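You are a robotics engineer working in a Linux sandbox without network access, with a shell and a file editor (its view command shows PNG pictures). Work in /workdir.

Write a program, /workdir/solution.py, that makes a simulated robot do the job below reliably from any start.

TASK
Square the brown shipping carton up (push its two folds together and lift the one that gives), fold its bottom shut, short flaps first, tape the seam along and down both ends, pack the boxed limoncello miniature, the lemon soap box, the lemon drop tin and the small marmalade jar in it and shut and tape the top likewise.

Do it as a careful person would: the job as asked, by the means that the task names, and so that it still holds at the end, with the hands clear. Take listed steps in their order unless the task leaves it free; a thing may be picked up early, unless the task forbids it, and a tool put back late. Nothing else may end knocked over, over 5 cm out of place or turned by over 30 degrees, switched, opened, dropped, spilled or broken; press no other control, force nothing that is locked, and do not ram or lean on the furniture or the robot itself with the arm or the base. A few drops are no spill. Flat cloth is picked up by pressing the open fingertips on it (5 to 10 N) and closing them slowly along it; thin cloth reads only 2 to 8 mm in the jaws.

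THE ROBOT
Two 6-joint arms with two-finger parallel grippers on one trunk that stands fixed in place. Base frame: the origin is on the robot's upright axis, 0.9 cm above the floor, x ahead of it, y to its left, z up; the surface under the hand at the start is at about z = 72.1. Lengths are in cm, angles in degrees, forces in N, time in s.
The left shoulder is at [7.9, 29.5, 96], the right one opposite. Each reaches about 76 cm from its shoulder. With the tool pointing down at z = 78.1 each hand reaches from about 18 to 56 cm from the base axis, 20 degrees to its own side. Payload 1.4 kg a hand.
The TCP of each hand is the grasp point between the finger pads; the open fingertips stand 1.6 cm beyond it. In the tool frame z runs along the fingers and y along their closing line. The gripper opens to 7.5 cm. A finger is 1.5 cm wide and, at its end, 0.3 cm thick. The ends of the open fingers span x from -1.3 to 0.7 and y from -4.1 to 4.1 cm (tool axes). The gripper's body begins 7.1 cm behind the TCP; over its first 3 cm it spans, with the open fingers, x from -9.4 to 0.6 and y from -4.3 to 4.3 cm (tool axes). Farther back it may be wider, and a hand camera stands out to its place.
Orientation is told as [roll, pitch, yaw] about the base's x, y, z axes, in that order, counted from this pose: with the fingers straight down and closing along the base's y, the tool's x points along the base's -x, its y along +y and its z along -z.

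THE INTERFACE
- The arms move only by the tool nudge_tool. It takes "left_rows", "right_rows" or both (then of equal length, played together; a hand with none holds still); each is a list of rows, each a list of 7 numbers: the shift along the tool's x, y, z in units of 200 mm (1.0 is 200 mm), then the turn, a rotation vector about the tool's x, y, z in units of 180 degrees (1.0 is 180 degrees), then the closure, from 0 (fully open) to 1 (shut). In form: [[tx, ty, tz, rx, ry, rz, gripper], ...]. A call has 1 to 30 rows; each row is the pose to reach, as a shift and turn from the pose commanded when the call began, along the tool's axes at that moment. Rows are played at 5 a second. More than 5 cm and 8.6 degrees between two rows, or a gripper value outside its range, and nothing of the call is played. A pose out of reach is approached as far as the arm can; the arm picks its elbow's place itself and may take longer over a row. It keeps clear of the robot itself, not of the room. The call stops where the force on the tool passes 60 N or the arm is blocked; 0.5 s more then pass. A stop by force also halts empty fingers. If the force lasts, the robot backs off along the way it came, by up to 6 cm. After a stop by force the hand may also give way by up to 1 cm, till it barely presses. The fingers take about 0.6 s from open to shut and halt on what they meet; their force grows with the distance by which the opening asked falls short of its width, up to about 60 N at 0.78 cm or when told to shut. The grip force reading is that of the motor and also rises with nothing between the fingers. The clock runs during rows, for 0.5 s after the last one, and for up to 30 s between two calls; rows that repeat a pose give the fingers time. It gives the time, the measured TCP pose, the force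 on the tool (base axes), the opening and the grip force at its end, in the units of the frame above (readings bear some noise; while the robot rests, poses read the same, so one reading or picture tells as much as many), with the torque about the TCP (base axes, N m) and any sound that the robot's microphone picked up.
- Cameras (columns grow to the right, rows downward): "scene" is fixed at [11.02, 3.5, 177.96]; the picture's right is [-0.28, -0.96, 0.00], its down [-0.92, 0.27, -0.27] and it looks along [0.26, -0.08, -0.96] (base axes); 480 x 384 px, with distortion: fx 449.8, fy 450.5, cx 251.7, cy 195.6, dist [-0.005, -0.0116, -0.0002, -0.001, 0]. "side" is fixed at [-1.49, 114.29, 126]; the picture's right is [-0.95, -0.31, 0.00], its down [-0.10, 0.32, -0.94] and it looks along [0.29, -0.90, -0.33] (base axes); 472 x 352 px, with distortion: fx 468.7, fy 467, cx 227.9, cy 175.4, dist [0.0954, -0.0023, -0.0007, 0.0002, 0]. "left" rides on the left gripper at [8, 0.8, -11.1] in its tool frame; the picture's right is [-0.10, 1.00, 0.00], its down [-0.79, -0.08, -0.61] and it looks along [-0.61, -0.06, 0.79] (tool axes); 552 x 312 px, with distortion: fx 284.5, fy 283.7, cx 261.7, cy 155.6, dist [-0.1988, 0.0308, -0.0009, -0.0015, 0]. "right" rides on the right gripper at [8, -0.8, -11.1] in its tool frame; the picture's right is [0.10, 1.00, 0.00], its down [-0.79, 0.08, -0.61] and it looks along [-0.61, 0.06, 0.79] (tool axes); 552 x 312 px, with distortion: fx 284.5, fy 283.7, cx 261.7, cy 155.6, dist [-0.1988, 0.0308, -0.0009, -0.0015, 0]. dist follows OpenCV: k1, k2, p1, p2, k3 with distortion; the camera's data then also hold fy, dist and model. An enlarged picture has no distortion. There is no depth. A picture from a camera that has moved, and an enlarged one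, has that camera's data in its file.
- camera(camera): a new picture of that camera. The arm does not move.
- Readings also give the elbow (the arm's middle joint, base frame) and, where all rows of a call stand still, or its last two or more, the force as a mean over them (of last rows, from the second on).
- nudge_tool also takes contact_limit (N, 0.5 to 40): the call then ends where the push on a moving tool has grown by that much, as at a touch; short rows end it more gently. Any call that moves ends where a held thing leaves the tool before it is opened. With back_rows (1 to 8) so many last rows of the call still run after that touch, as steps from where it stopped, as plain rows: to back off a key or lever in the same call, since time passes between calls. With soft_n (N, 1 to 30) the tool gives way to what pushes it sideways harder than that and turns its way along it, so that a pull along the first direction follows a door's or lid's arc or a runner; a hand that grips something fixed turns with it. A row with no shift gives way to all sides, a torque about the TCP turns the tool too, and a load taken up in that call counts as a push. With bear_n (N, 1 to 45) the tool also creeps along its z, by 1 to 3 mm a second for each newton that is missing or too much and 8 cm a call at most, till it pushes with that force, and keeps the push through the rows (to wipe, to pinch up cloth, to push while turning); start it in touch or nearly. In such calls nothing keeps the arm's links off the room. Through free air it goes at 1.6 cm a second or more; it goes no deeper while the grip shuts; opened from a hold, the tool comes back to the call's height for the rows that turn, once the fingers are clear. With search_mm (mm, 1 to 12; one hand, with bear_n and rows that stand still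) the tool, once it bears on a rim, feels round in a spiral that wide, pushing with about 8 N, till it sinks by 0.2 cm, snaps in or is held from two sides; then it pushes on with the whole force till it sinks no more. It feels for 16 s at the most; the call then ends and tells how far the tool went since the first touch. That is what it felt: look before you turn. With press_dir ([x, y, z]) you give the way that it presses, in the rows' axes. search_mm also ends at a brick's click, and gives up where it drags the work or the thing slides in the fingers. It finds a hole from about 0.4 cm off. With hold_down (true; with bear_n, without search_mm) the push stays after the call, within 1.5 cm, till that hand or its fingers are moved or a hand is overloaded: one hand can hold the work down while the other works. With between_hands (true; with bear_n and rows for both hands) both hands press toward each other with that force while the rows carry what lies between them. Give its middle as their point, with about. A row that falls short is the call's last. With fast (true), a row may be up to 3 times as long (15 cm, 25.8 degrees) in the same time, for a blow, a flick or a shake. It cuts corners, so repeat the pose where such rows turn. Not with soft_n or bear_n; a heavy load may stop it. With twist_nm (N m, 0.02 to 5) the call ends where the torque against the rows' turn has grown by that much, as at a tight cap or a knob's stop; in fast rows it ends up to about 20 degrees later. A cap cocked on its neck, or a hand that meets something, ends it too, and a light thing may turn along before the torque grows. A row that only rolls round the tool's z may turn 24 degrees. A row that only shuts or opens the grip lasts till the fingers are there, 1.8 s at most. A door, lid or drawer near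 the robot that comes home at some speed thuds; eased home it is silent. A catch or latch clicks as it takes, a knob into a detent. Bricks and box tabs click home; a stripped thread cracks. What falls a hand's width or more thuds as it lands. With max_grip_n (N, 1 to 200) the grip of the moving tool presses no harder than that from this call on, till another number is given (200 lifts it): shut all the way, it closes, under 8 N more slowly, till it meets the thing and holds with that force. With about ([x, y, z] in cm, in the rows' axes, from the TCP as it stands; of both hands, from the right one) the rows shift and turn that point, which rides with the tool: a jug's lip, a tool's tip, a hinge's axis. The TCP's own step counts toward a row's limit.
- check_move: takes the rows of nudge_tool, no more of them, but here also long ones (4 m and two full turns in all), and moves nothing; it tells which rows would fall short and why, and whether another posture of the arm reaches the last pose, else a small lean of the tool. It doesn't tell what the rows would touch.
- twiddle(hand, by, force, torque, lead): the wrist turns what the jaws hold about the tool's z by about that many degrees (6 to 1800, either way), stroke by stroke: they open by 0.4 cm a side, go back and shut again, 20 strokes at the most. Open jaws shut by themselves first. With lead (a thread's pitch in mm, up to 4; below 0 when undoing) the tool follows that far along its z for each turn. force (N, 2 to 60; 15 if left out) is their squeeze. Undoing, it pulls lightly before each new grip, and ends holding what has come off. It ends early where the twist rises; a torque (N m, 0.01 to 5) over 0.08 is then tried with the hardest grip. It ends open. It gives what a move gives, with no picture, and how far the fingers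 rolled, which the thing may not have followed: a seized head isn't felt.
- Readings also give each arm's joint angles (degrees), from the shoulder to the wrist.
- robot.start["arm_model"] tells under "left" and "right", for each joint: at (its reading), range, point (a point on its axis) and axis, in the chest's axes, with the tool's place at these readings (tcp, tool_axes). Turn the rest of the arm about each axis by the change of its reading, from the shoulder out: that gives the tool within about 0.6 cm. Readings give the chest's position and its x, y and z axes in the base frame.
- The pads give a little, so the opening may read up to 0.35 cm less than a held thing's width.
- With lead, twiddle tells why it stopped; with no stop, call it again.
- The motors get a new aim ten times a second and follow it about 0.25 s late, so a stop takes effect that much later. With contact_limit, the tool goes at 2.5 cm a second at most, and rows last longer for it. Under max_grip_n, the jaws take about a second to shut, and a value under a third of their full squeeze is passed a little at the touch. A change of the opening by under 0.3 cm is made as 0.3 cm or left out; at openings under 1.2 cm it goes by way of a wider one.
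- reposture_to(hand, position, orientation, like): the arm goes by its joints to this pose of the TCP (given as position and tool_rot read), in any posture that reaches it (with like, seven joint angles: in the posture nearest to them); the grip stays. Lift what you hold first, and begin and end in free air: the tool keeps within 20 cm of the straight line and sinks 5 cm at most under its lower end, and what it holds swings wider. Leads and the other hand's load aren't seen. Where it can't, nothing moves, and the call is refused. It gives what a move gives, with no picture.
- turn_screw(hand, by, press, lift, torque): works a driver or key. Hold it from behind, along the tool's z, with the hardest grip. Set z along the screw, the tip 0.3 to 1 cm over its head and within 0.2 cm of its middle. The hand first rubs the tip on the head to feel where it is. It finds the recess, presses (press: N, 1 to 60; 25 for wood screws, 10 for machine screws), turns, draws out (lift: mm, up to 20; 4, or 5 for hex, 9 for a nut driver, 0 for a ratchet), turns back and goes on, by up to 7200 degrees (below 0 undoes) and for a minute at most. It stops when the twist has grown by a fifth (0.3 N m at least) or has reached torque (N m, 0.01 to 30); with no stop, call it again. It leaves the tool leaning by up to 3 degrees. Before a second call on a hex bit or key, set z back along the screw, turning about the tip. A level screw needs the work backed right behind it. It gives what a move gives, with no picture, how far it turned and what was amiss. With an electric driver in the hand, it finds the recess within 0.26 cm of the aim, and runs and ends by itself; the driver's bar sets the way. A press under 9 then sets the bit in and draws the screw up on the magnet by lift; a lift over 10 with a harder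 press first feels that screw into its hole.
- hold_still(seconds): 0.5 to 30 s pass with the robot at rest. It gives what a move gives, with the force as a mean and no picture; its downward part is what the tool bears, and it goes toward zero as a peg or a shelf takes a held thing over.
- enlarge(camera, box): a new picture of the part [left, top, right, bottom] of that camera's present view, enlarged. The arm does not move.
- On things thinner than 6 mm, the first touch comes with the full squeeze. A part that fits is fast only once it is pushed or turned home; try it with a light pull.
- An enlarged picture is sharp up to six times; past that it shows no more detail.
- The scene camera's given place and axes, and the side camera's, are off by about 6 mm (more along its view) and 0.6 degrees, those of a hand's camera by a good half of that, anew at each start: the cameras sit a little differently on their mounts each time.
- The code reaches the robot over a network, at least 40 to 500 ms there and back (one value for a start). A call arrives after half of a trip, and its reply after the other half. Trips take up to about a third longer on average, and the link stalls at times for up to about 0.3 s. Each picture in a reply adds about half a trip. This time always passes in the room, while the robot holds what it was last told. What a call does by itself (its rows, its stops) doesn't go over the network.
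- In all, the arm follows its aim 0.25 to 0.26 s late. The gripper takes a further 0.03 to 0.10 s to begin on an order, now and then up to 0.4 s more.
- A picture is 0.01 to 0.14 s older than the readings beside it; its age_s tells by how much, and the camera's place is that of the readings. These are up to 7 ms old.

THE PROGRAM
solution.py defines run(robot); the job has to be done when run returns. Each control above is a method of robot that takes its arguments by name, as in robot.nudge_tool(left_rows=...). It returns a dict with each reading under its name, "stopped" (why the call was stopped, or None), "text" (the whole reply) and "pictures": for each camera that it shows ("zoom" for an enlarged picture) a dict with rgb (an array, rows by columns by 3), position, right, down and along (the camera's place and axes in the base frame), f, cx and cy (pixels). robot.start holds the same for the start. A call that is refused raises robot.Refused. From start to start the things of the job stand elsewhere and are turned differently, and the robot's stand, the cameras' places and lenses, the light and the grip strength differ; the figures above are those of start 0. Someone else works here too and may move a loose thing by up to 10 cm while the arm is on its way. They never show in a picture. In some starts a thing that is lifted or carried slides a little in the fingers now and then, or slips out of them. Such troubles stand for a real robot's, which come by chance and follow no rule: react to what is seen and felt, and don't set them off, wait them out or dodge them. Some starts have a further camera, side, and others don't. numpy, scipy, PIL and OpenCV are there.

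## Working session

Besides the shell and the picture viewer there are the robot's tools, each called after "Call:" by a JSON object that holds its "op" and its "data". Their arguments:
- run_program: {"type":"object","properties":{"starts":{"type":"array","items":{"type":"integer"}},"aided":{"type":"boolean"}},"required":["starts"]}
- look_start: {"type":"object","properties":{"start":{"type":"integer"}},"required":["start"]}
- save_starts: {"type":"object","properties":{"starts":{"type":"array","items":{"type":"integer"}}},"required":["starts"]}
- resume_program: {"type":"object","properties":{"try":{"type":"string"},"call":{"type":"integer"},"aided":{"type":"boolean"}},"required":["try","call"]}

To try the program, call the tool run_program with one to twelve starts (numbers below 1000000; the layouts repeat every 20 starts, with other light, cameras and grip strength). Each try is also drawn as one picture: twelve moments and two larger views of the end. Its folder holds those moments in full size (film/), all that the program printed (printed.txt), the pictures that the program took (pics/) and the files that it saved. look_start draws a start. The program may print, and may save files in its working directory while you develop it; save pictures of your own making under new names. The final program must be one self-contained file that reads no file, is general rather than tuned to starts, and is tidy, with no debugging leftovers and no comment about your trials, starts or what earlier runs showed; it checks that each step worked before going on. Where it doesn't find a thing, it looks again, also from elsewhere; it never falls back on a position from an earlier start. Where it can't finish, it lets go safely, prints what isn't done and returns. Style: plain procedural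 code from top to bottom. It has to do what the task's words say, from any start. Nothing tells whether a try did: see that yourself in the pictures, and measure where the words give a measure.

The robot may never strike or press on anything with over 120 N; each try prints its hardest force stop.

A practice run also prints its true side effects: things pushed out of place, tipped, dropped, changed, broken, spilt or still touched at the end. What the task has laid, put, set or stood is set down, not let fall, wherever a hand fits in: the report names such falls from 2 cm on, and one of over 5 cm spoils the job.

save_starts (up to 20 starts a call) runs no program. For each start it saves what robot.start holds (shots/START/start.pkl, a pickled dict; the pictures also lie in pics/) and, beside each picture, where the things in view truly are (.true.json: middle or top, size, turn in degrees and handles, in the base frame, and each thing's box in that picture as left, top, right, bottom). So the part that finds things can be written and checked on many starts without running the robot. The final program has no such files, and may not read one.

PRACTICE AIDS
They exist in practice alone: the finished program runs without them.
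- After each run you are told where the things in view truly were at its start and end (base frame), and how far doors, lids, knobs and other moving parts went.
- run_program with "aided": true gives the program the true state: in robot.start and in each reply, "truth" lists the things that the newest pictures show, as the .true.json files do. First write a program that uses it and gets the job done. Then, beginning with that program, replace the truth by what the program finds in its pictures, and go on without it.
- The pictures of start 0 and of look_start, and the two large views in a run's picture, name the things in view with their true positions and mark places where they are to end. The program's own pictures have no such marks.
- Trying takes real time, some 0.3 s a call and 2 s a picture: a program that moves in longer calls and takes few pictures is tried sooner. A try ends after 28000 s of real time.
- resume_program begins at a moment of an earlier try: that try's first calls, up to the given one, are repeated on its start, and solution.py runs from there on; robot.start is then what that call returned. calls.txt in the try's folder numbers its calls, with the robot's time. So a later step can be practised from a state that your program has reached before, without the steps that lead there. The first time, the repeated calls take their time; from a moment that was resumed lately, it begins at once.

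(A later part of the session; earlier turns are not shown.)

Call:
{"op": "run_program", "data": {"starts": [0,1,2,3,4,5,6,7,8,9,10,11], "aided": true}}

```text
start 0: the program ran to its end; ended at 7 s after 8 calls; force stops 0; side effects: none; picture: runs/068_start0/film.png
truly, at the start (base frame, cm): brown shipping carton middle [35.2, -8.7, 72.3], turned -103.0 degrees; boxed limoncello miniature middle [48.3, 17.9, 74.9], turned -18.0 degrees; brown shipping carton inside top [30.9, -7.7, 80.0], turned -103.0 degrees; lemon soap box middle [45.3, 10.3, 74.5], turned -18.0 degrees; lemon drop tin middle [47.3, 29.1, 74.5], turned -21.0 degrees; small marmalade jar middle [56.5, 25.5, 75.1], turned -21.0 degrees; brown shipping carton left wall middle [36.0, -5.3, 72.9], turned to 2.0 degrees (shut 90.0, open 0.0); brown shipping carton left bottom flap middle [27.8, -3.3, 72.9], turned to 0.0 degrees (shut 90.0, open 0.0); brown shipping carton front bottom flap middle [26.6, -6.6, 72.3], turned to 0.0 degrees (shut 90.0, open 0.0); brown shipping carton left top flap middle [44.3, -7.3, 72.9], turned to 0.0 degrees (shut 90.0, open 0.0); brown shipping carton front top flap middle [43.9, -10.8, 72.3], turned to 0.0 degrees (shut 90.0, open 0.0); brown shipping carton back wall middle [31.7, -23.3, 73.2], turned to 178.0 degrees (shut 90.0, open 0.0); brown shipping carton back bottom flap middle [23.1, -21.2, 73.2], turned to 0.0 degrees (shut 90.0, open 0.0); brown shipping carton back top flap middle [40.4, -25.3, 73.2], turned to 0.0 degrees (shut 90.0, open 0.0); order board middle [48.9, 19.7, 72.5], turned -21.0 degrees; carton leaflet middle [69.5, -27.1, 85.4], turned -97.0 degrees
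truly, at the end (base frame, cm): brown shipping carton middle [35.2, -8.7, 72.3], turned -103.0 degrees; boxed limoncello miniature middle [48.3, 17.9, 74.9], turned -18.0 degrees; brown shipping carton inside top [30.9, -7.7, 80.0], turned -103.0 degrees; lemon soap box middle [45.3, 10.3, 74.5], turned -18.0 degrees; lemon drop tin middle [47.3, 29.1, 74.5], turned -21.0 degrees; small marmalade jar middle [56.5, 25.5, 75.1], turned -21.0 degrees
truly, parts that move: brown shipping carton left wall turns from 90 (shut) to 0 (open) degrees: 2 at the start, 2 to 2 on the way, 2 at the end; brown shipping carton left bottom flap turns from 90 (shut) to 0 (open) degrees: 0 at the start, 0 to 0 on the way, 0 at the end; brown shipping carton front bottom flap turns from 90 (shut) to 0 (open) degrees: 0 at the start, 0 to 0 on the way, 0 at the end; brown shipping carton left top flap turns from 90 (shut) to 0 (open) degrees: 0 at the start, 0 to 0 on the way, 0 at the end; brown shipping carton front top flap turns from 90 (shut) to 0 (open) degrees: 0 at the start, 0 to 0 on the way, 0 at the end; brown shipping carton back wall turns from 90 (shut) to 0 (open) degrees: 178 at the start, 178 to 178 on the way, 178 at the end; brown shipping carton back bottom flap turns from 90 (shut) to 0 (open) degrees: 0 at the start, 0 to 0 on the way, 0 at the end; brown shipping carton back top flap turns from 90 (shut) to 0 (open) degrees: 0 at the start, 0 to 0 on the way, 0 at the end
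(33.5 -17.3 72.9) -103 72.3 0.98

start 1: the program ran to its end; ended at 9 s after 8 calls; force stops 0; side effects: none; picture: runs/068_start1/film.png
truly, at the start (base frame, cm): brown shipping carton middle [41.6, -38.1, 73.7], turned -108.0 degrees; boxed limoncello miniature middle [50.9, -1.6, 76.3], turned 24.0 degrees; brown shipping carton inside top [37.3, -36.7, 81.4], turned -108.0 degrees; lemon soap box middle [54.2, -10.1, 75.9], turned 24.0 degrees; lemon drop tin middle [42.3, 7.2, 75.9], turned 21.0 degrees; small marmalade jar middle [51.4, 10.7, 76.3], turned 21.0 degrees; brown shipping carton left bottom flap middle [34.6, -32.1, 74.3], turned to 0.0 degrees (shut 90.0, open 0.0); brown shipping carton front bottom flap middle [33.1, -35.3, 73.7], turned to 0.0 degrees (shut 90.0, open 0.0); brown shipping carton left wall middle [42.7, -34.7, 74.3], turned to 2.0 degrees (shut 90.0, open 0.0); brown shipping carton back bottom flap middle [28.5, -49.5, 74.6], turned to 0.0 degrees (shut 90.0, open 0.0); brown shipping carton back wall middle [36.9, -52.3, 74.6], turned to 178.0 degrees (shut 90.0, open 0.0); brown shipping carton left top flap middle [50.8, -37.4, 74.3], turned to 0.0 degrees (shut 90.0, open 0.0); brown shipping carton front top flap middle [50.0, -40.8, 73.7], turned to 0.0 degrees (shut 90.0, open 0.0); brown shipping carton right bottom flap middle [27.8, -53.0, 73.9], turned to -0.0 degrees (shut 90.0, open 0.0); brown shipping carton back top flap middle [45.4, -55.1, 74.6], turned to 0.0 degrees (shut 90.0, open 0.0); brown shipping carton right top flap middle [43.9, -58.3, 73.9], turned to -0.0 degrees (shut 90.0, open 0.0)
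truly, at the end (base frame, cm): boxed limoncello miniature middle [50.9, -1.6, 76.3], turned 24.0 degrees; brown shipping carton inside top [37.3, -36.7, 81.4], turned -108.0 degrees; lemon soap box middle [54.2, -10.1, 75.9], turned 24.0 degrees; lemon drop tin middle [42.3, 7.2, 75.9], turned 21.0 degrees; small marmalade jar middle [51.4, 10.7, 76.3], turned 21.0 degrees; brown shipping carton back bottom flap middle [28.5, -49.5, 74.6], turned to 0.0 degrees (shut 90.0, open 0.0)
truly, parts that move: brown shipping carton left bottom flap turns from 90 (shut) to 0 (open) degrees: 0 at the start, 0 to 0 on the way, 0 at the end; brown shipping carton front bottom flap turns from 90 (shut) to 0 (open) degrees: 0 at the start, 0 to 0 on the way, 0 at the end; brown shipping carton left wall turns from 90 (shut) to 0 (open) degrees: 2 at the start, 2 to 2 on the way, 2 at the end; brown shipping carton back bottom flap turns from 90 (shut) to 0 (open) degrees: 0 at the start, 0 to 0 on the way, 0 at the end; brown shipping carton back wall turns from 90 (shut) to 0 (open) degrees: 178 at the start, 178 to 178 on the way, 178 at the end; brown shipping carton left top flap turns from 90 (shut) to 0 (open) degrees: 0 at the start, 0 to 0 on the way, 0 at the end; brown shipping carton front top flap turns from 90 (shut) to 0 (open) degrees: 0 at the start, 0 to 0 on the way, 0 at the end; brown shipping carton right bottom flap turns from 90 (shut) to 0 (open) degrees: -0 at the start, -0 to -0 on the way, -0 at the end
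(39.2 -45.3 73.5) -108 72.9 0.98

start 2: the program ran to its end; ended at 8 s after 8 calls; force stops 0; side effects: none; picture: runs/068_start2/film.png
truly, at the start (base frame, cm): brown shipping carton middle [34.8, -30.2, 72.5], turned -95.0 degrees; boxed limoncello miniature middle [58.3, -7.5, 75.1], turned 59.0 degrees; brown shipping carton inside top [30.3, -29.8, 80.2], turned -95.0 degrees; lemon soap box middle [64.9, -11.9, 74.7], turned 59.0 degrees; lemon drop tin middle [47.7, -5.9, 74.6], turned 56.0 degrees; small marmalade jar middle [52.9, 1.8, 75.1], turned 56.0 degrees; brown shipping carton back wall middle [33.5, -45.1, 73.4], turned to 178.0 degrees (shut 90.0, open 0.0); brown shipping carton back bottom flap middle [24.6, -44.3, 73.4], turned to 0.0 degrees (shut 90.0, open 0.0); brown shipping carton back top flap middle [42.3, -45.9, 73.4], turned to 0.0 degrees (shut 90.0, open 0.0); brown shipping carton left wall middle [35.1, -26.7, 73.2], turned to 2.0 degrees (shut 90.0, open 0.0); brown shipping carton front bottom flap middle [25.9, -29.4, 72.5], turned to 0.0 degrees (shut 90.0, open 0.0); brown shipping carton front top flap middle [43.6, -30.9, 72.5], turned to 0.0 degrees (shut 90.0, open 0.0); brown shipping carton left bottom flap middle [26.6, -25.9, 73.2], turned to 0.0 degrees (shut 90.0, open 0.0); brown shipping carton left top flap middle [43.5, -27.4, 73.2], turned to 0.0 degrees (shut 90.0, open 0.0); blue tape gun middle [34.9, -72.0, 75.3], turned -5.0 degrees; order board middle [56.8, -6.4, 72.7], turned 56.0 degrees
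truly, at the end (base frame, cm): brown shipping carton middle [34.8, -30.2, 72.5], turned -95.0 degrees; boxed limoncello miniature middle [58.3, -7.5, 75.1], turned 59.0 degrees; brown shipping carton inside top [30.3, -29.8, 80.2], turned -95.0 degrees; lemon soap box middle [64.9, -11.9, 74.7], turned 59.0 degrees; lemon drop tin middle [47.7, -5.9, 74.6], turned 56.0 degrees; small marmalade jar middle [52.9, 1.8, 75.1], turned 56.0 degrees
truly, parts that move: brown shipping carton back wall turns from 90 (shut) to 0 (open) degrees: 178 at the start, 178 to 178 on the way, 178 at the end; brown shipping carton back bottom flap turns from 90 (shut) to 0 (open) degrees: 0 at the start, 0 to 0 on the way, 0 at the end; brown shipping carton back top flap turns from 90 (shut) to 0 (open) degrees: 0 at the start, 0 to 0 on the way, 0 at the end; brown shipping carton left wall turns from 90 (shut) to 0 (open) degrees: 2 at the start, 2 to 2 on the way, 2 at the end; brown shipping carton front bottom flap turns from 90 (shut) to 0 (open) degrees: 0 at the start, 0 to 0 on the way, 0 at the end; brown shipping carton front top flap turns from 90 (shut) to 0 (open) degrees: 0 at the start, 0 to 0 on the way, 0 at the end; brown shipping carton left bottom flap turns from 90 (shut) to 0 (open) degrees: 0 at the start, 0 to 0 on the way, 0 at the end; brown shipping carton left top flap turns from 90 (shut) to 0 (open) degrees: 0 at the start, 0 to 0 on the way, 0 at the end
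(34.6 -37.7 73.8) -95 73.1 1.00

start 3: the program ran to its end; ended at 6 s after 8 calls; force stops 0; side effects: none; picture: runs/068_start3/film.png
truly, at the start (base frame, cm): brown shipping carton middle [37.4, -17.9, 73.1], turned -74.0 degrees; boxed limoncello miniature middle [49.3, 16.1, 75.5], turned -150.0 degrees; brown shipping carton inside top [33.1, -19.1, 80.7], turned -74.0 degrees; lemon soap box middle [45.3, 24.0, 75.1], turned -150.0 degrees; lemon drop tin middle [58.5, 8.6, 75.2], turned -153.0 degrees; small marmalade jar middle [50.0, 4.2, 75.7], turned -153.0 degrees; brown shipping carton left bottom flap middle [28.2, -16.8, 73.7], turned to 0.0 degrees (shut 90.0, open 0.0); brown shipping carton left wall middle [36.4, -14.5, 73.7], turned to 2.0 degrees (shut 90.0, open 0.0); brown shipping carton front bottom flap middle [28.8, -20.3, 73.1], turned to 0.0 degrees (shut 90.0, open 0.0); brown shipping carton left top flap middle [44.6, -12.1, 73.7], turned to 0.0 degrees (shut 90.0, open 0.0); brown shipping carton front top flap middle [45.9, -15.4, 73.1], turned to 0.0 degrees (shut 90.0, open 0.0); terracotta tile middle [41.5, 59.3, 73.3], turned -94.0 degrees; brown shipping carton back bottom flap middle [33.0, -34.7, 74.0], turned to 0.0 degrees (shut 90.0, open 0.0); brown shipping carton back wall middle [41.5, -32.3, 74.0], turned to 178.0 degrees (shut 90.0, open 0.0); brown shipping carton back top flap middle [50.0, -29.8, 74.0], turned to 0.0 degrees (shut 90.0, open 0.0); folded blue t-shirt middle [60.8, 57.1, 78.0], turned -94.0 degrees
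truly, at the end (base frame, cm): brown shipping carton middle [37.4, -17.9, 73.1], turned -74.0 degrees; boxed limoncello miniature middle [49.3, 16.1, 75.5], turned -150.0 degrees; brown shipping carton inside top [33.1, -19.1, 80.7], turned -74.0 degrees; lemon soap box middle [45.3, 24.0, 75.1], turned -150.0 degrees; lemon drop tin middle [58.5, 8.6, 75.2], turned -153.0 degrees; small marmalade jar middle [50.0, 4.2, 75.7], turned -153.0 degrees
truly, parts that move: brown shipping carton left bottom flap turns from 90 (shut) to 0 (open) degrees: 0 at the start, 0 to 0 on the way, 0 at the end; brown shipping carton left wall turns from 90 (shut) to 0 (open) degrees: 2 at the start, 2 to 2 on the way, 2 at the end; brown shipping carton front bottom flap turns from 90 (shut) to 0 (open) degrees: 0 at the start, 0 to 0 on the way, 0 at the end; brown shipping carton left top flap turns from 90 (shut) to 0 (open) degrees: 0 at the start, 0 to 0 on the way, 0 at the end; brown shipping carton front top flap turns from 90 (shut) to 0 (open) degrees: 0 at the start, 0 to 0 on the way, 0 at the end; brown shipping carton back bottom flap turns from 90 (shut) to 0 (open) degrees: 0 at the start, 0 to 0 on the way, 0 at the end; brown shipping carton back wall turns from 90 (shut) to 0 (open) degrees: 178 at the start, 178 to 178 on the way, 178 at the end; brown shipping carton back top flap turns from 90 (shut) to 0 (open) degrees: 0 at the start, 0 to 0 on the way, 0 at the end
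(40.1 -26.1 73.9) -74 73.3 1.00

start 4: the program ran to its end; ended at 8 s after 8 calls; force stops 0; side effects: none; picture: runs/068_start4/film.png
truly, at the start (base frame, cm): brown shipping carton middle [44.4, -10.2, 73.2], turned -69.0 degrees; boxed limoncello miniature middle [47.5, 25.9, 75.8], turned 169.0 degrees; brown shipping carton inside top [40.2, -11.8, 80.9], turned -69.0 degrees; lemon soap box middle [49.3, 33.6, 75.4], turned 169.0 degrees; lemon drop tin middle [49.8, 15.3, 75.4], turned 166.0 degrees; small marmalade jar middle [40.5, 17.5, 75.8], turned 166.0 degrees; order board middle [47.0, 24.1, 73.4], turned 166.0 degrees; brown shipping carton left bottom flap middle [35.2, -10.0, 73.8], turned to 0.0 degrees (shut 90.0, open 0.0); brown shipping carton front bottom flap middle [36.1, -13.4, 73.2], turned to 0.0 degrees (shut 90.0, open 0.0); brown shipping carton left wall middle [43.1, -6.9, 73.8], turned to 2.0 degrees (shut 90.0, open 0.0); brown shipping carton back bottom flap middle [41.6, -27.4, 74.1], turned to 0.0 degrees (shut 90.0, open 0.0); brown shipping carton left top flap middle [51.0, -3.8, 73.8], turned to 0.0 degrees (shut 90.0, open 0.0); brown shipping carton back wall middle [49.9, -24.1, 74.1], turned to 178.0 degrees (shut 90.0, open 0.0); brown shipping carton front top flap middle [52.6, -6.9, 73.2], turned to 0.0 degrees (shut 90.0, open 0.0); brown shipping carton back top flap middle [58.1, -20.9, 74.1], turned to 0.0 degrees (shut 90.0, open 0.0)
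truly, at the end (base frame, cm): brown shipping carton middle [44.4, -10.2, 73.2], turned -69.0 degrees; boxed limoncello miniature middle [47.5, 25.9, 75.8], turned 169.0 degrees; brown shipping carton inside top [40.2, -11.8, 80.9], turned -69.0 degrees; lemon soap box middle [49.3, 33.6, 75.4], turned 169.0 degrees; lemon drop tin middle [49.8, 15.3, 75.4], turned 166.0 degrees; small marmalade jar middle [40.5, 17.5, 75.8], turned 166.0 degrees
truly, parts that move: brown shipping carton left bottom flap turns from 90 (shut) to 0 (open) degrees: 0 at the start, 0 to 0 on the way, 0 at the end; brown shipping carton front bottom flap turns from 90 (shut) to 0 (open) degrees: 0 at the start, 0 to 0 on the way, 0 at the end; brown shipping carton left wall turns from 90 (shut) to 0 (open) degrees: 2 at the start, 2 to 2 on the way, 2 at the end; brown shipping carton back bottom flap turns from 90 (shut) to 0 (open) degrees: 0 at the start, 0 to 0 on the way, 0 at the end; brown shipping carton left top flap turns from 90 (shut) to 0 (open) degrees: 0 at the start, 0 to 0 on the way, 0 at the end; brown shipping carton back wall turns from 90 (shut) to 0 (open) degrees: 178 at the start, 178 to 178 on the way, 178 at the end; brown shipping carton front top flap turns from 90 (shut) to 0 (open) degrees: 0 at the start, 0 to 0 on the way, 0 at the end; brown shipping carton back top flap turns from 90 (shut) to 0 (open) degrees: 0 at the start, 0 to 0 on the way, 0 at the end
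(46.1 -16.8 73.5) -68 72.8 0.94

start 5: the program ran to its end; ended at 7 s after 8 calls; force stops 0; side effects: none; picture: runs/068_start5/film.png
truly, at the start (base frame, cm): brown shipping carton middle [37.1, -18.7, 72.6], turned -70.0 degrees; boxed limoncello miniature middle [50.4, 20.4, 75.1], turned -143.0 degrees; brown shipping carton inside top [32.9, -20.2, 80.2], turned -70.0 degrees; lemon soap box middle [45.8, 27.2, 74.7], turned -143.0 degrees; lemon drop tin middle [59.7, 14.4, 74.6], turned -146.0 degrees; small marmalade jar middle [52.6, 9.6, 75.2], turned -146.0 degrees; brown shipping carton left wall middle [35.9, -15.4, 73.2], turned to 2.0 degrees (shut 90.0, open 0.0); brown shipping carton left bottom flap middle [27.9, -18.3, 73.2], turned to 0.0 degrees (shut 90.0, open 0.0); brown shipping carton left top flap middle [43.9, -12.5, 73.2], turned to 0.0 degrees (shut 90.0, open 0.0); brown shipping carton front bottom flap middle [28.8, -21.7, 72.6], turned to 0.0 degrees (shut 90.0, open 0.0); brown shipping carton front top flap middle [45.5, -15.6, 72.6], turned to 0.0 degrees (shut 90.0, open 0.0); brown shipping carton back wall middle [42.3, -32.8, 73.5], turned to 178.0 degrees (shut 90.0, open 0.0); brown shipping carton back bottom flap middle [33.9, -35.8, 73.5], turned to 0.0 degrees (shut 90.0, open 0.0); brown shipping carton back top flap middle [50.6, -29.7, 73.5], turned to 0.0 degrees (shut 90.0, open 0.0); brown shipping carton right top flap middle [51.5, -33.1, 72.8], turned to -0.0 degrees (shut 90.0, open 0.0); terracotta tile middle [44.6, 61.1, 72.8], turned -98.0 degrees
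truly, at the end (base frame, cm): brown shipping carton middle [37.1, -18.7, 72.6], turned -70.0 degrees; boxed limoncello miniature middle [50.4, 20.4, 75.1], turned -143.0 degrees; brown shipping carton inside top [32.9, -20.2, 80.2], turned -70.0 degrees; lemon soap box middle [45.8, 27.2, 74.7], turned -143.0 degrees; lemon drop tin middle [59.7, 14.4, 74.6], turned -146.0 degrees; small marmalade jar middle [52.6, 9.6, 75.2], turned -146.0 degrees
truly, parts that move: brown shipping carton left wall turns from 90 (shut) to 0 (open) degrees: 2 at the start, 2 to 2 on the way, 2 at the end; brown shipping carton left bottom flap turns from 90 (shut) to 0 (open) degrees: 0 at the start, 0 to 0 on the way, 0 at the end; brown shipping carton left top flap turns from 90 (shut) to 0 (open) degrees: 0 at the start, 0 to 0 on the way, 0 at the end; brown shipping carton front bottom flap turns from 90 (shut) to 0 (open) degrees: 0 at the start, 0 to 0 on the way, 0 at the end; brown shipping carton front top flap turns from 90 (shut) to 0 (open) degrees: 0 at the start, 0 to 0 on the way, 0 at the end; brown shipping carton back wall turns from 90 (shut) to 0 (open) degrees: 178 at the start, 178 to 178 on the way, 178 at the end; brown shipping carton back bottom flap turns from 90 (shut) to 0 (open) degrees: 0 at the start, 0 to 0 on the way, 0 at the end; brown shipping carton back top flap turns from 90 (shut) to 0 (open) degrees: 0 at the start, 0 to 0 on the way, 0 at the end
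(39.2 -24.2 73.0) -70 72.3 0.99

start 6: the program ran to its end; ended at 8 s after 8 calls; force stops 0; side effects: none; picture: runs/068_start6/film.png
truly, at the start (base frame, cm): brown shipping carton middle [39.4, -16.5, 72.9], turned -81.0 degrees; boxed limoncello miniature middle [44.5, 16.3, 75.5], turned -146.0 degrees; brown shipping carton inside top [35.0, -17.1, 80.6], turned -81.0 degrees; lemon soap box middle [39.8, 23.9, 75.1], turned -146.0 degrees; lemon drop tin middle [54.1, 9.4, 74.9], turned -149.0 degrees; small marmalade jar middle [46.3, 4.6, 75.7], turned -149.0 degrees; brown shipping carton back wall middle [41.6, -31.3, 73.8], turned to 178.0 degrees (shut 90.0, open 0.0); brown shipping carton back bottom flap middle [32.9, -32.6, 73.8], turned to 0.0 degrees (shut 90.0, open 0.0); brown shipping carton back top flap middle [50.4, -29.9, 73.8], turned to 0.0 degrees (shut 90.0, open 0.0); brown shipping carton front bottom flap middle [30.6, -17.8, 72.9], turned to 0.0 degrees (shut 90.0, open 0.0); brown shipping carton left wall middle [38.8, -13.0, 73.6], turned to 2.0 degrees (shut 90.0, open 0.0); brown shipping carton left bottom flap middle [30.4, -14.3, 73.6], turned to 0.0 degrees (shut 90.0, open 0.0); terracotta tile middle [45.5, 58.8, 73.2], turned -92.0 degrees; brown shipping carton front top flap middle [48.1, -15.1, 72.9], turned to 0.0 degrees (shut 90.0, open 0.0); brown shipping carton left top flap middle [47.2, -11.7, 73.6], turned to 0.0 degrees (shut 90.0, open 0.0); folded blue t-shirt middle [64.9, 57.3, 77.9], turned -92.0 degrees
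truly, at the end (base frame, cm): brown shipping carton middle [39.4, -16.5, 72.9], turned -81.0 degrees; boxed limoncello miniature middle [44.5, 16.3, 75.5], turned -146.0 degrees; brown shipping carton inside top [35.0, -17.1, 80.6], turned -81.0 degrees; lemon soap box middle [39.8, 23.9, 75.1], turned -146.0 degrees; lemon drop tin middle [54.1, 9.4, 74.9], turned -149.0 degrees; small marmalade jar middle [46.3, 4.6, 75.7], turned -149.0 degrees
truly, parts that move: brown shipping carton back wall turns from 90 (shut) to 0 (open) degrees: 178 at the start, 178 to 178 on the way, 178 at the end; brown shipping carton back bottom flap turns from 90 (shut) to 0 (open) degrees: 0 at the start, 0 to 0 on the way, 0 at the end; brown shipping carton back top flap turns from 90 (shut) to 0 (open) degrees: 0 at the start, 0 to 0 on the way, 0 at the end; brown shipping carton front bottom flap turns from 90 (shut) to 0 (open) degrees: 0 at the start, 0 to 0 on the way, 0 at the end; brown shipping carton left wall turns from 90 (shut) to 0 (open) degrees: 2 at the start, 2 to 2 on the way, 2 at the end; brown shipping carton left bottom flap turns from 90 (shut) to 0 (open) degrees: 0 at the start, 0 to 0 on the way, 0 at the end; brown shipping carton front top flap turns from 90 (shut) to 0 (open) degrees: 0 at the start, 0 to 0 on the way, 0 at the end; brown shipping carton left top flap turns from 90 (shut) to 0 (open) degrees: 0 at the start, 0 to 0 on the way, 0 at the end
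(39.9 -24.6 73.6) -82 73.0 1.00

start 7: the program ran to its end; ended at 10 s after 8 calls; force stops 0; side effects: none; picture: runs/068_start7/film.png
truly, at the start (base frame, cm): brown shipping carton middle [44.1, -1.3, 73.7], turned -75.0 degrees; boxed limoncello miniature middle [42.2, 30.9, 76.2], turned 155.0 degrees; brown shipping carton inside top [39.8, -2.5, 81.4], turned -75.0 degrees; lemon soap box middle [46.1, 38.3, 75.8], turned 155.0 degrees; lemon drop tin middle [41.4, 19.6, 75.7], turned 152.0 degrees; small marmalade jar middle [33.2, 23.9, 76.3], turned 152.0 degrees; brown shipping carton left bottom flap middle [35.0, -0.1, 74.4], turned to 0.0 degrees (shut 90.0, open 0.0); order board middle [41.2, 29.1, 73.9], turned 152.0 degrees; brown shipping carton front bottom flap middle [35.5, -3.6, 73.7], turned to 0.0 degrees (shut 90.0, open 0.0); brown shipping carton left wall middle [43.2, 2.0, 74.4], turned to 2.0 degrees (shut 90.0, open 0.0); brown shipping carton back bottom flap middle [39.4, -18.1, 74.6], turned to 0.0 degrees (shut 90.0, open 0.0); brown shipping carton left top flap middle [51.4, 4.2, 74.4], turned to 0.0 degrees (shut 90.0, open 0.0); brown shipping carton back wall middle [48.0, -15.8, 74.6], turned to 178.0 degrees (shut 90.0, open 0.0); brown shipping carton front top flap middle [52.7, 1.0, 73.7], turned to 0.0 degrees (shut 90.0, open 0.0); brown shipping carton back top flap middle [56.6, -13.5, 74.6], turned to 0.0 degrees (shut 90.0, open 0.0)
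truly, at the end (base frame, cm): brown shipping carton middle [44.1, -1.3, 73.7], turned -75.0 degrees; boxed limoncello miniature middle [42.2, 30.9, 76.2], turned 155.0 degrees; brown shipping carton inside top [39.8, -2.5, 81.4], turned -75.0 degrees; lemon soap box middle [46.1, 38.3, 75.8], turned 155.0 degrees; lemon drop tin middle [41.4, 19.6, 75.7], turned 152.0 degrees; small marmalade jar middle [33.2, 23.9, 76.3], turned 152.0 degrees
truly, parts that move: brown shipping carton left bottom flap turns from 90 (shut) to 0 (open) degrees: 0 at the start, 0 to 0 on the way, 0 at the end; brown shipping carton front bottom flap turns from 90 (shut) to 0 (open) degrees: 0 at the start, 0 to 0 on the way, 0 at the end; brown shipping carton left wall turns from 90 (shut) to 0 (open) degrees: 2 at the start, 2 to 2 on the way, 2 at the end; brown shipping carton back bottom flap turns from 90 (shut) to 0 (open) degrees: 0 at the start, 0 to 0 on the way, 0 at the end; brown shipping carton left top flap turns from 90 (shut) to 0 (open) degrees: 0 at the start, 0 to 0 on the way, 0 at the end; brown shipping carton back wall turns from 90 (shut) to 0 (open) degrees: 178 at the start, 178 to 178 on the way, 178 at the end; brown shipping carton front top flap turns from 90 (shut) to 0 (open) degrees: 0 at the start, 0 to 0 on the way, 0 at the end; brown shipping carton back top flap turns from 90 (shut) to 0 (open) degrees: 0 at the start, 0 to 0 on the way, 0 at the end
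(46.7 -8.4 73.9) -75 73.3 1.00

start 8: the program ran to its end; ended at 7 s after 8 calls; force stops 0; side effects: none; picture: runs/068_start8/film.png
truly, at the start (base frame, cm): brown shipping carton middle [30.8, -9.9, 72.7], turned -13.0 degrees; boxed limoncello miniature middle [41.7, 19.4, 75.3], turned 72.0 degrees; brown shipping carton inside top [29.7, -14.3, 80.4], turned -13.0 degrees; lemon soap box middle [49.7, 16.3, 74.9], turned 72.0 degrees; lemon drop tin middle [30.0, 19.0, 74.7], turned 69.0 degrees; small marmalade jar middle [33.4, 27.6, 75.6], turned 69.0 degrees; brown shipping carton left wall middle [27.3, -9.1, 73.4], turned to 2.0 degrees (shut 90.0, open 0.0); brown shipping carton left bottom flap middle [25.4, -17.4, 73.4], turned to 0.0 degrees (shut 90.0, open 0.0); brown shipping carton front bottom flap middle [28.7, -18.6, 72.7], turned to 0.0 degrees (shut 90.0, open 0.0); brown shipping carton left top flap middle [29.3, -0.9, 73.4], turned to 0.0 degrees (shut 90.0, open 0.0); brown shipping carton front top flap middle [32.8, -1.3, 72.7], turned to 0.0 degrees (shut 90.0, open 0.0); brown shipping carton back wall middle [45.4, -13.3, 73.7], turned to 178.0 degrees (shut 90.0, open 0.0); brown shipping carton back bottom flap middle [43.3, -22.0, 73.7], turned to 0.0 degrees (shut 90.0, open 0.0); brown shipping carton back top flap middle [47.4, -4.7, 73.7], turned to 0.0 degrees (shut 90.0, open 0.0); brown shipping carton right top flap middle [50.7, -5.9, 73.0], turned to -0.0 degrees (shut 90.0, open 0.0); terracotta tile middle [40.9, 64.7, 73.0], turned 85.0 degrees
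truly, at the end (base frame, cm): boxed limoncello miniature middle [41.7, 19.4, 75.3], turned 72.0 degrees; brown shipping carton inside top [29.7, -14.3, 80.4], turned -13.0 degrees; lemon soap box middle [49.7, 16.3, 74.9], turned 72.0 degrees; lemon drop tin middle [30.0, 19.0, 74.7], turned 69.0 degrees; small marmalade jar middle [33.4, 27.6, 75.6], turned 69.0 degrees; blue tape gun middle [36.6, -50.2, 75.5], turned -15.0 degrees
truly, parts that move: brown shipping carton left wall turns from 90 (shut) to 0 (open) degrees: 2 at the start, 2 to 2 on the way, 2 at the end; brown shipping carton left bottom flap turns from 90 (shut) to 0 (open) degrees: 0 at the start, 0 to 0 on the way, 0 at the end; brown shipping carton front bottom flap turns from 90 (shut) to 0 (open) degrees: 0 at the start, 0 to 0 on the way, 0 at the end; brown shipping carton left top flap turns from 90 (shut) to 0 (open) degrees: 0 at the start, 0 to 0 on the way, 0 at the end; brown shipping carton front top flap turns from 90 (shut) to 0 (open) degrees: 0 at the start, 0 to 0 on the way, 0 at the end; brown shipping carton back wall turns from 90 (shut) to 0 (open) degrees: 178 at the start, 178 to 178 on the way, 178 at the end; brown shipping carton back bottom flap turns from 90 (shut) to 0 (open) degrees: 0 at the start, 0 to 0 on the way, 0 at the end; brown shipping carton back top flap turns from 90 (shut) to 0 (open) degrees: 0 at the start, 0 to 0 on the way, 0 at the end
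(36.9 -11.4 73.6) -14 73.0 0.97

start 9: the program ran to its end; ended at 7 s after 8 calls; force stops 0; side effects: none; picture: runs/068_start9/film.png
truly, at the start (base frame, cm): boxed limoncello miniature middle [40.3, 16.9, 74.7], turned -107.0 degrees; brown shipping carton inside top [27.4, -15.9, 79.9], turned -11.0 degrees; lemon soap box middle [31.9, 20.0, 74.3], turned -107.0 degrees; lemon drop tin middle [52.3, 17.7, 74.4], turned -110.0 degrees; small marmalade jar middle [48.9, 8.5, 75.0], turned -110.0 degrees; terracotta tile middle [38.5, 60.7, 72.5], turned -95.0 degrees; brown shipping carton left wall middle [24.9, -10.9, 72.9], turned to 2.0 degrees (shut 90.0, open 0.0); brown shipping carton left top flap middle [26.5, -2.6, 72.9], turned to 0.0 degrees (shut 90.0, open 0.0); brown shipping carton left bottom flap middle [23.2, -19.2, 72.9], turned to 0.0 degrees (shut 90.0, open 0.0); brown shipping carton front top flap middle [30.0, -2.9, 72.2], turned to 0.0 degrees (shut 90.0, open 0.0); brown shipping carton front bottom flap middle [26.6, -20.3, 72.2], turned to 0.0 degrees (shut 90.0, open 0.0); brown shipping carton back wall middle [43.0, -14.5, 73.1], turned to 178.0 degrees (shut 90.0, open 0.0); brown shipping carton back top flap middle [44.7, -5.8, 73.1], turned to 0.0 degrees (shut 90.0, open 0.0); folded blue t-shirt middle [57.8, 58.2, 77.2], turned -95.0 degrees; brown shipping carton back bottom flap middle [41.3, -23.2, 73.1], turned to 0.0 degrees (shut 90.0, open 0.0); folded blue t-shirt middle [57.9, 57.7, 75.1], turned -93.0 degrees
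truly, at the end (base frame, cm): boxed limoncello miniature middle [40.3, 16.9, 74.7], turned -107.0 degrees; brown shipping carton inside top [27.4, -15.9, 79.9], turned -11.0 degrees; lemon soap box middle [31.9, 20.0, 74.3], turned -107.0 degrees; lemon drop tin middle [52.3, 17.7, 74.4], turned -110.0 degrees; small marmalade jar middle [48.9, 8.5, 75.0], turned -110.0 degrees
truly, parts that move: brown shipping carton left wall turns from 90 (shut) to 0 (open) degrees: 2 at the start, 2 to 2 on the way, 2 at the end; brown shipping carton left top flap turns from 90 (shut) to 0 (open) degrees: 0 at the start, 0 to 0 on the way, 0 at the end; brown shipping carton left bottom flap turns from 90 (shut) to 0 (open) degrees: 0 at the start, 0 to 0 on the way, 0 at the end; brown shipping carton front top flap turns from 90 (shut) to 0 (open) degrees: 0 at the start, 0 to 0 on the way, 0 at the end; brown shipping carton front bottom flap turns from 90 (shut) to 0 (open) degrees: 0 at the start, 0 to 0 on the way, 0 at the end; brown shipping carton back wall turns from 90 (shut) to 0 (open) degrees: 178 at the start, 178 to 178 on the way, 178 at the end; brown shipping carton back top flap turns from 90 (shut) to 0 (open) degrees: 0 at the start, 0 to 0 on the way, 0 at the end; brown shipping carton back bottom flap turns from 90 (shut) to 0 (open) degrees: 0 at the start, 0 to 0 on the way, 0 at the end
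(35.9 -12.5 73.0) -11 72.4 0.84

start 10: the program ran to its end; ended at 11 s after 8 calls; force stops 0; side effects: none; picture: runs/068_start10/film.png
truly, at the start (base frame, cm): brown shipping carton middle [49.3, -6.8, 72.6], turned -31.0 degrees; boxed limoncello miniature middle [35.6, 30.7, 75.1], turned -175.0 degrees; brown shipping carton inside top [47.0, -10.6, 80.3], turned -31.0 degrees; lemon soap box middle [35.2, 39.7, 74.7], turned -175.0 degrees; lemon drop tin middle [40.8, 19.7, 74.7], turned -178.0 degrees; small marmalade jar middle [31.2, 19.3, 75.4], turned -178.0 degrees; order board middle [35.7, 28.6, 72.8], turned -178.0 degrees; brown shipping carton left bottom flap middle [41.9, -12.2, 73.2], turned to 0.0 degrees (shut 90.0, open 0.0); brown shipping carton front bottom flap middle [44.7, -14.3, 72.6], turned to 0.0 degrees (shut 90.0, open 0.0); brown shipping carton left wall middle [46.3, -4.9, 73.2], turned to 2.0 degrees (shut 90.0, open 0.0); brown shipping carton left top flap middle [50.8, 2.3, 73.2], turned to 0.0 degrees (shut 90.0, open 0.0); brown shipping carton front top flap middle [54.0, 0.8, 72.6], turned to 0.0 degrees (shut 90.0, open 0.0); brown shipping carton back bottom flap middle [57.5, -22.2, 73.5], turned to 0.0 degrees (shut 90.0, open 0.0); brown shipping carton back wall middle [62.1, -14.6, 73.5], turned to 178.0 degrees (shut 90.0, open 0.0)
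truly, at the end (base frame, cm): brown shipping carton middle [49.3, -6.8, 72.6], turned -31.0 degrees; boxed limoncello miniature middle [35.6, 30.7, 75.1], turned -175.0 degrees; brown shipping carton inside top [47.0, -10.6, 80.3], turned -31.0 degrees; lemon soap box middle [35.2, 39.7, 74.7], turned -175.0 degrees; lemon drop tin middle [40.8, 19.7, 74.7], turned -178.0 degrees; small marmalade jar middle [31.2, 19.3, 75.4], turned -178.0 degrees
truly, parts that move: brown shipping carton left bottom flap turns from 90 (shut) to 0 (open) degrees: 0 at the start, 0 to 0 on the way, 0 at the end; brown shipping carton front bottom flap turns from 90 (shut) to 0 (open) degrees: 0 at the start, 0 to 0 on the way, 0 at the end; brown shipping carton left wall turns from 90 (shut) to 0 (open) degrees: 2 at the start, 2 to 2 on the way, 2 at the end; brown shipping carton left top flap turns from 90 (shut) to 0 (open) degrees: 0 at the start, 0 to 0 on the way, 0 at the end; brown shipping carton front top flap turns from 90 (shut) to 0 (open) degrees: 0 at the start, 0 to 0 on the way, 0 at the end; brown shipping carton back bottom flap turns from 90 (shut) to 0 (open) degrees: 0 at the start, 0 to 0 on the way, 0 at the end; brown shipping carton back wall turns from 90 (shut) to 0 (open) degrees: 178 at the start, 178 to 178 on the way, 178 at the end
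(55.3 -9.2 73.5) -32 72.9 0.97

start 11: the program ran to its end; ended at 10 s after 8 calls; force stops 0; side effects: none; picture: runs/068_start11/film.png
truly, at the start (base frame, cm): brown shipping carton middle [42.8, -16.1, 72.9], turned -102.0 degrees; boxed limoncello miniature middle [59.7, 12.4, 75.3], turned 71.0 degrees; brown shipping carton inside top [38.4, -15.2, 80.5], turned -102.0 degrees; lemon soap box middle [68.0, 9.0, 74.9], turned 71.0 degrees; lemon drop tin middle [47.7, 12.3, 75.0], turned 68.0 degrees; small marmalade jar middle [51.1, 20.7, 75.5], turned 68.0 degrees; brown shipping carton back bottom flap middle [31.0, -29.0, 73.8], turned to 0.0 degrees (shut 90.0, open 0.0); brown shipping carton front bottom flap middle [34.1, -14.3, 72.9], turned to 0.0 degrees (shut 90.0, open 0.0); brown shipping carton back wall middle [39.7, -30.8, 73.8], turned to 178.0 degrees (shut 90.0, open 0.0); brown shipping carton left bottom flap middle [35.2, -10.9, 73.5], turned to 0.0 degrees (shut 90.0, open 0.0); brown shipping carton left wall middle [43.5, -12.7, 73.5], turned to 2.0 degrees (shut 90.0, open 0.0); brown shipping carton back top flap middle [48.4, -32.6, 73.8], turned to 0.0 degrees (shut 90.0, open 0.0); brown shipping carton front top flap middle [51.5, -17.9, 72.9], turned to 0.0 degrees (shut 90.0, open 0.0); brown shipping carton left top flap middle [51.8, -14.4, 73.5], turned to 0.0 degrees (shut 90.0, open 0.0); terracotta tile middle [45.1, 60.4, 73.1], turned -89.0 degrees; folded blue t-shirt middle [64.6, 59.7, 77.8], turned -89.0 degrees
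truly, at the end (base frame, cm): brown shipping carton middle [42.8, -16.1, 72.9], turned -102.0 degrees; boxed limoncello miniature middle [59.7, 12.4, 75.3], turned 71.0 degrees; brown shipping carton inside top [38.4, -15.2, 80.5], turned -102.0 degrees; lemon soap box middle [68.0, 9.0, 74.9], turned 71.0 degrees; lemon drop tin middle [47.7, 12.3, 75.0], turned 68.0 degrees; small marmalade jar middle [51.1, 20.7, 75.5], turned 68.0 degrees
truly, parts that move: brown shipping carton back bottom flap turns from 90 (shut) to 0 (open) degrees: 0 at the start, 0 to 0 on the way, 0 at the end; brown shipping carton front bottom flap turns from 90 (shut) to 0 (open) degrees: 0 at the start, 0 to 0 on the way, 0 at the end; brown shipping carton back wall turns from 90 (shut) to 0 (open) degrees: 178 at the start, 178 to 178 on the way, 178 at the end; brown shipping carton left bottom flap turns from 90 (shut) to 0 (open) degrees: 0 at the start, 0 to 0 on the way, 0 at the end; brown shipping carton left wall turns from 90 (shut) to 0 (open) degrees: 2 at the start, 2 to 2 on the way, 2 at the end; brown shipping carton back top flap turns from 90 (shut) to 0 (open) degrees: 0 at the start, 0 to 0 on the way, 0 at the end; brown shipping carton front top flap turns from 90 (shut) to 0 (open) degrees: 0 at the start, 0 to 0 on the way, 0 at the end; brown shipping carton left top flap turns from 90 (shut) to 0 (open) degrees: 0 at the start, 0 to 0 on the way, 0 at the end
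(41.7 -22.6 73.4) -102 72.8 0.89
```

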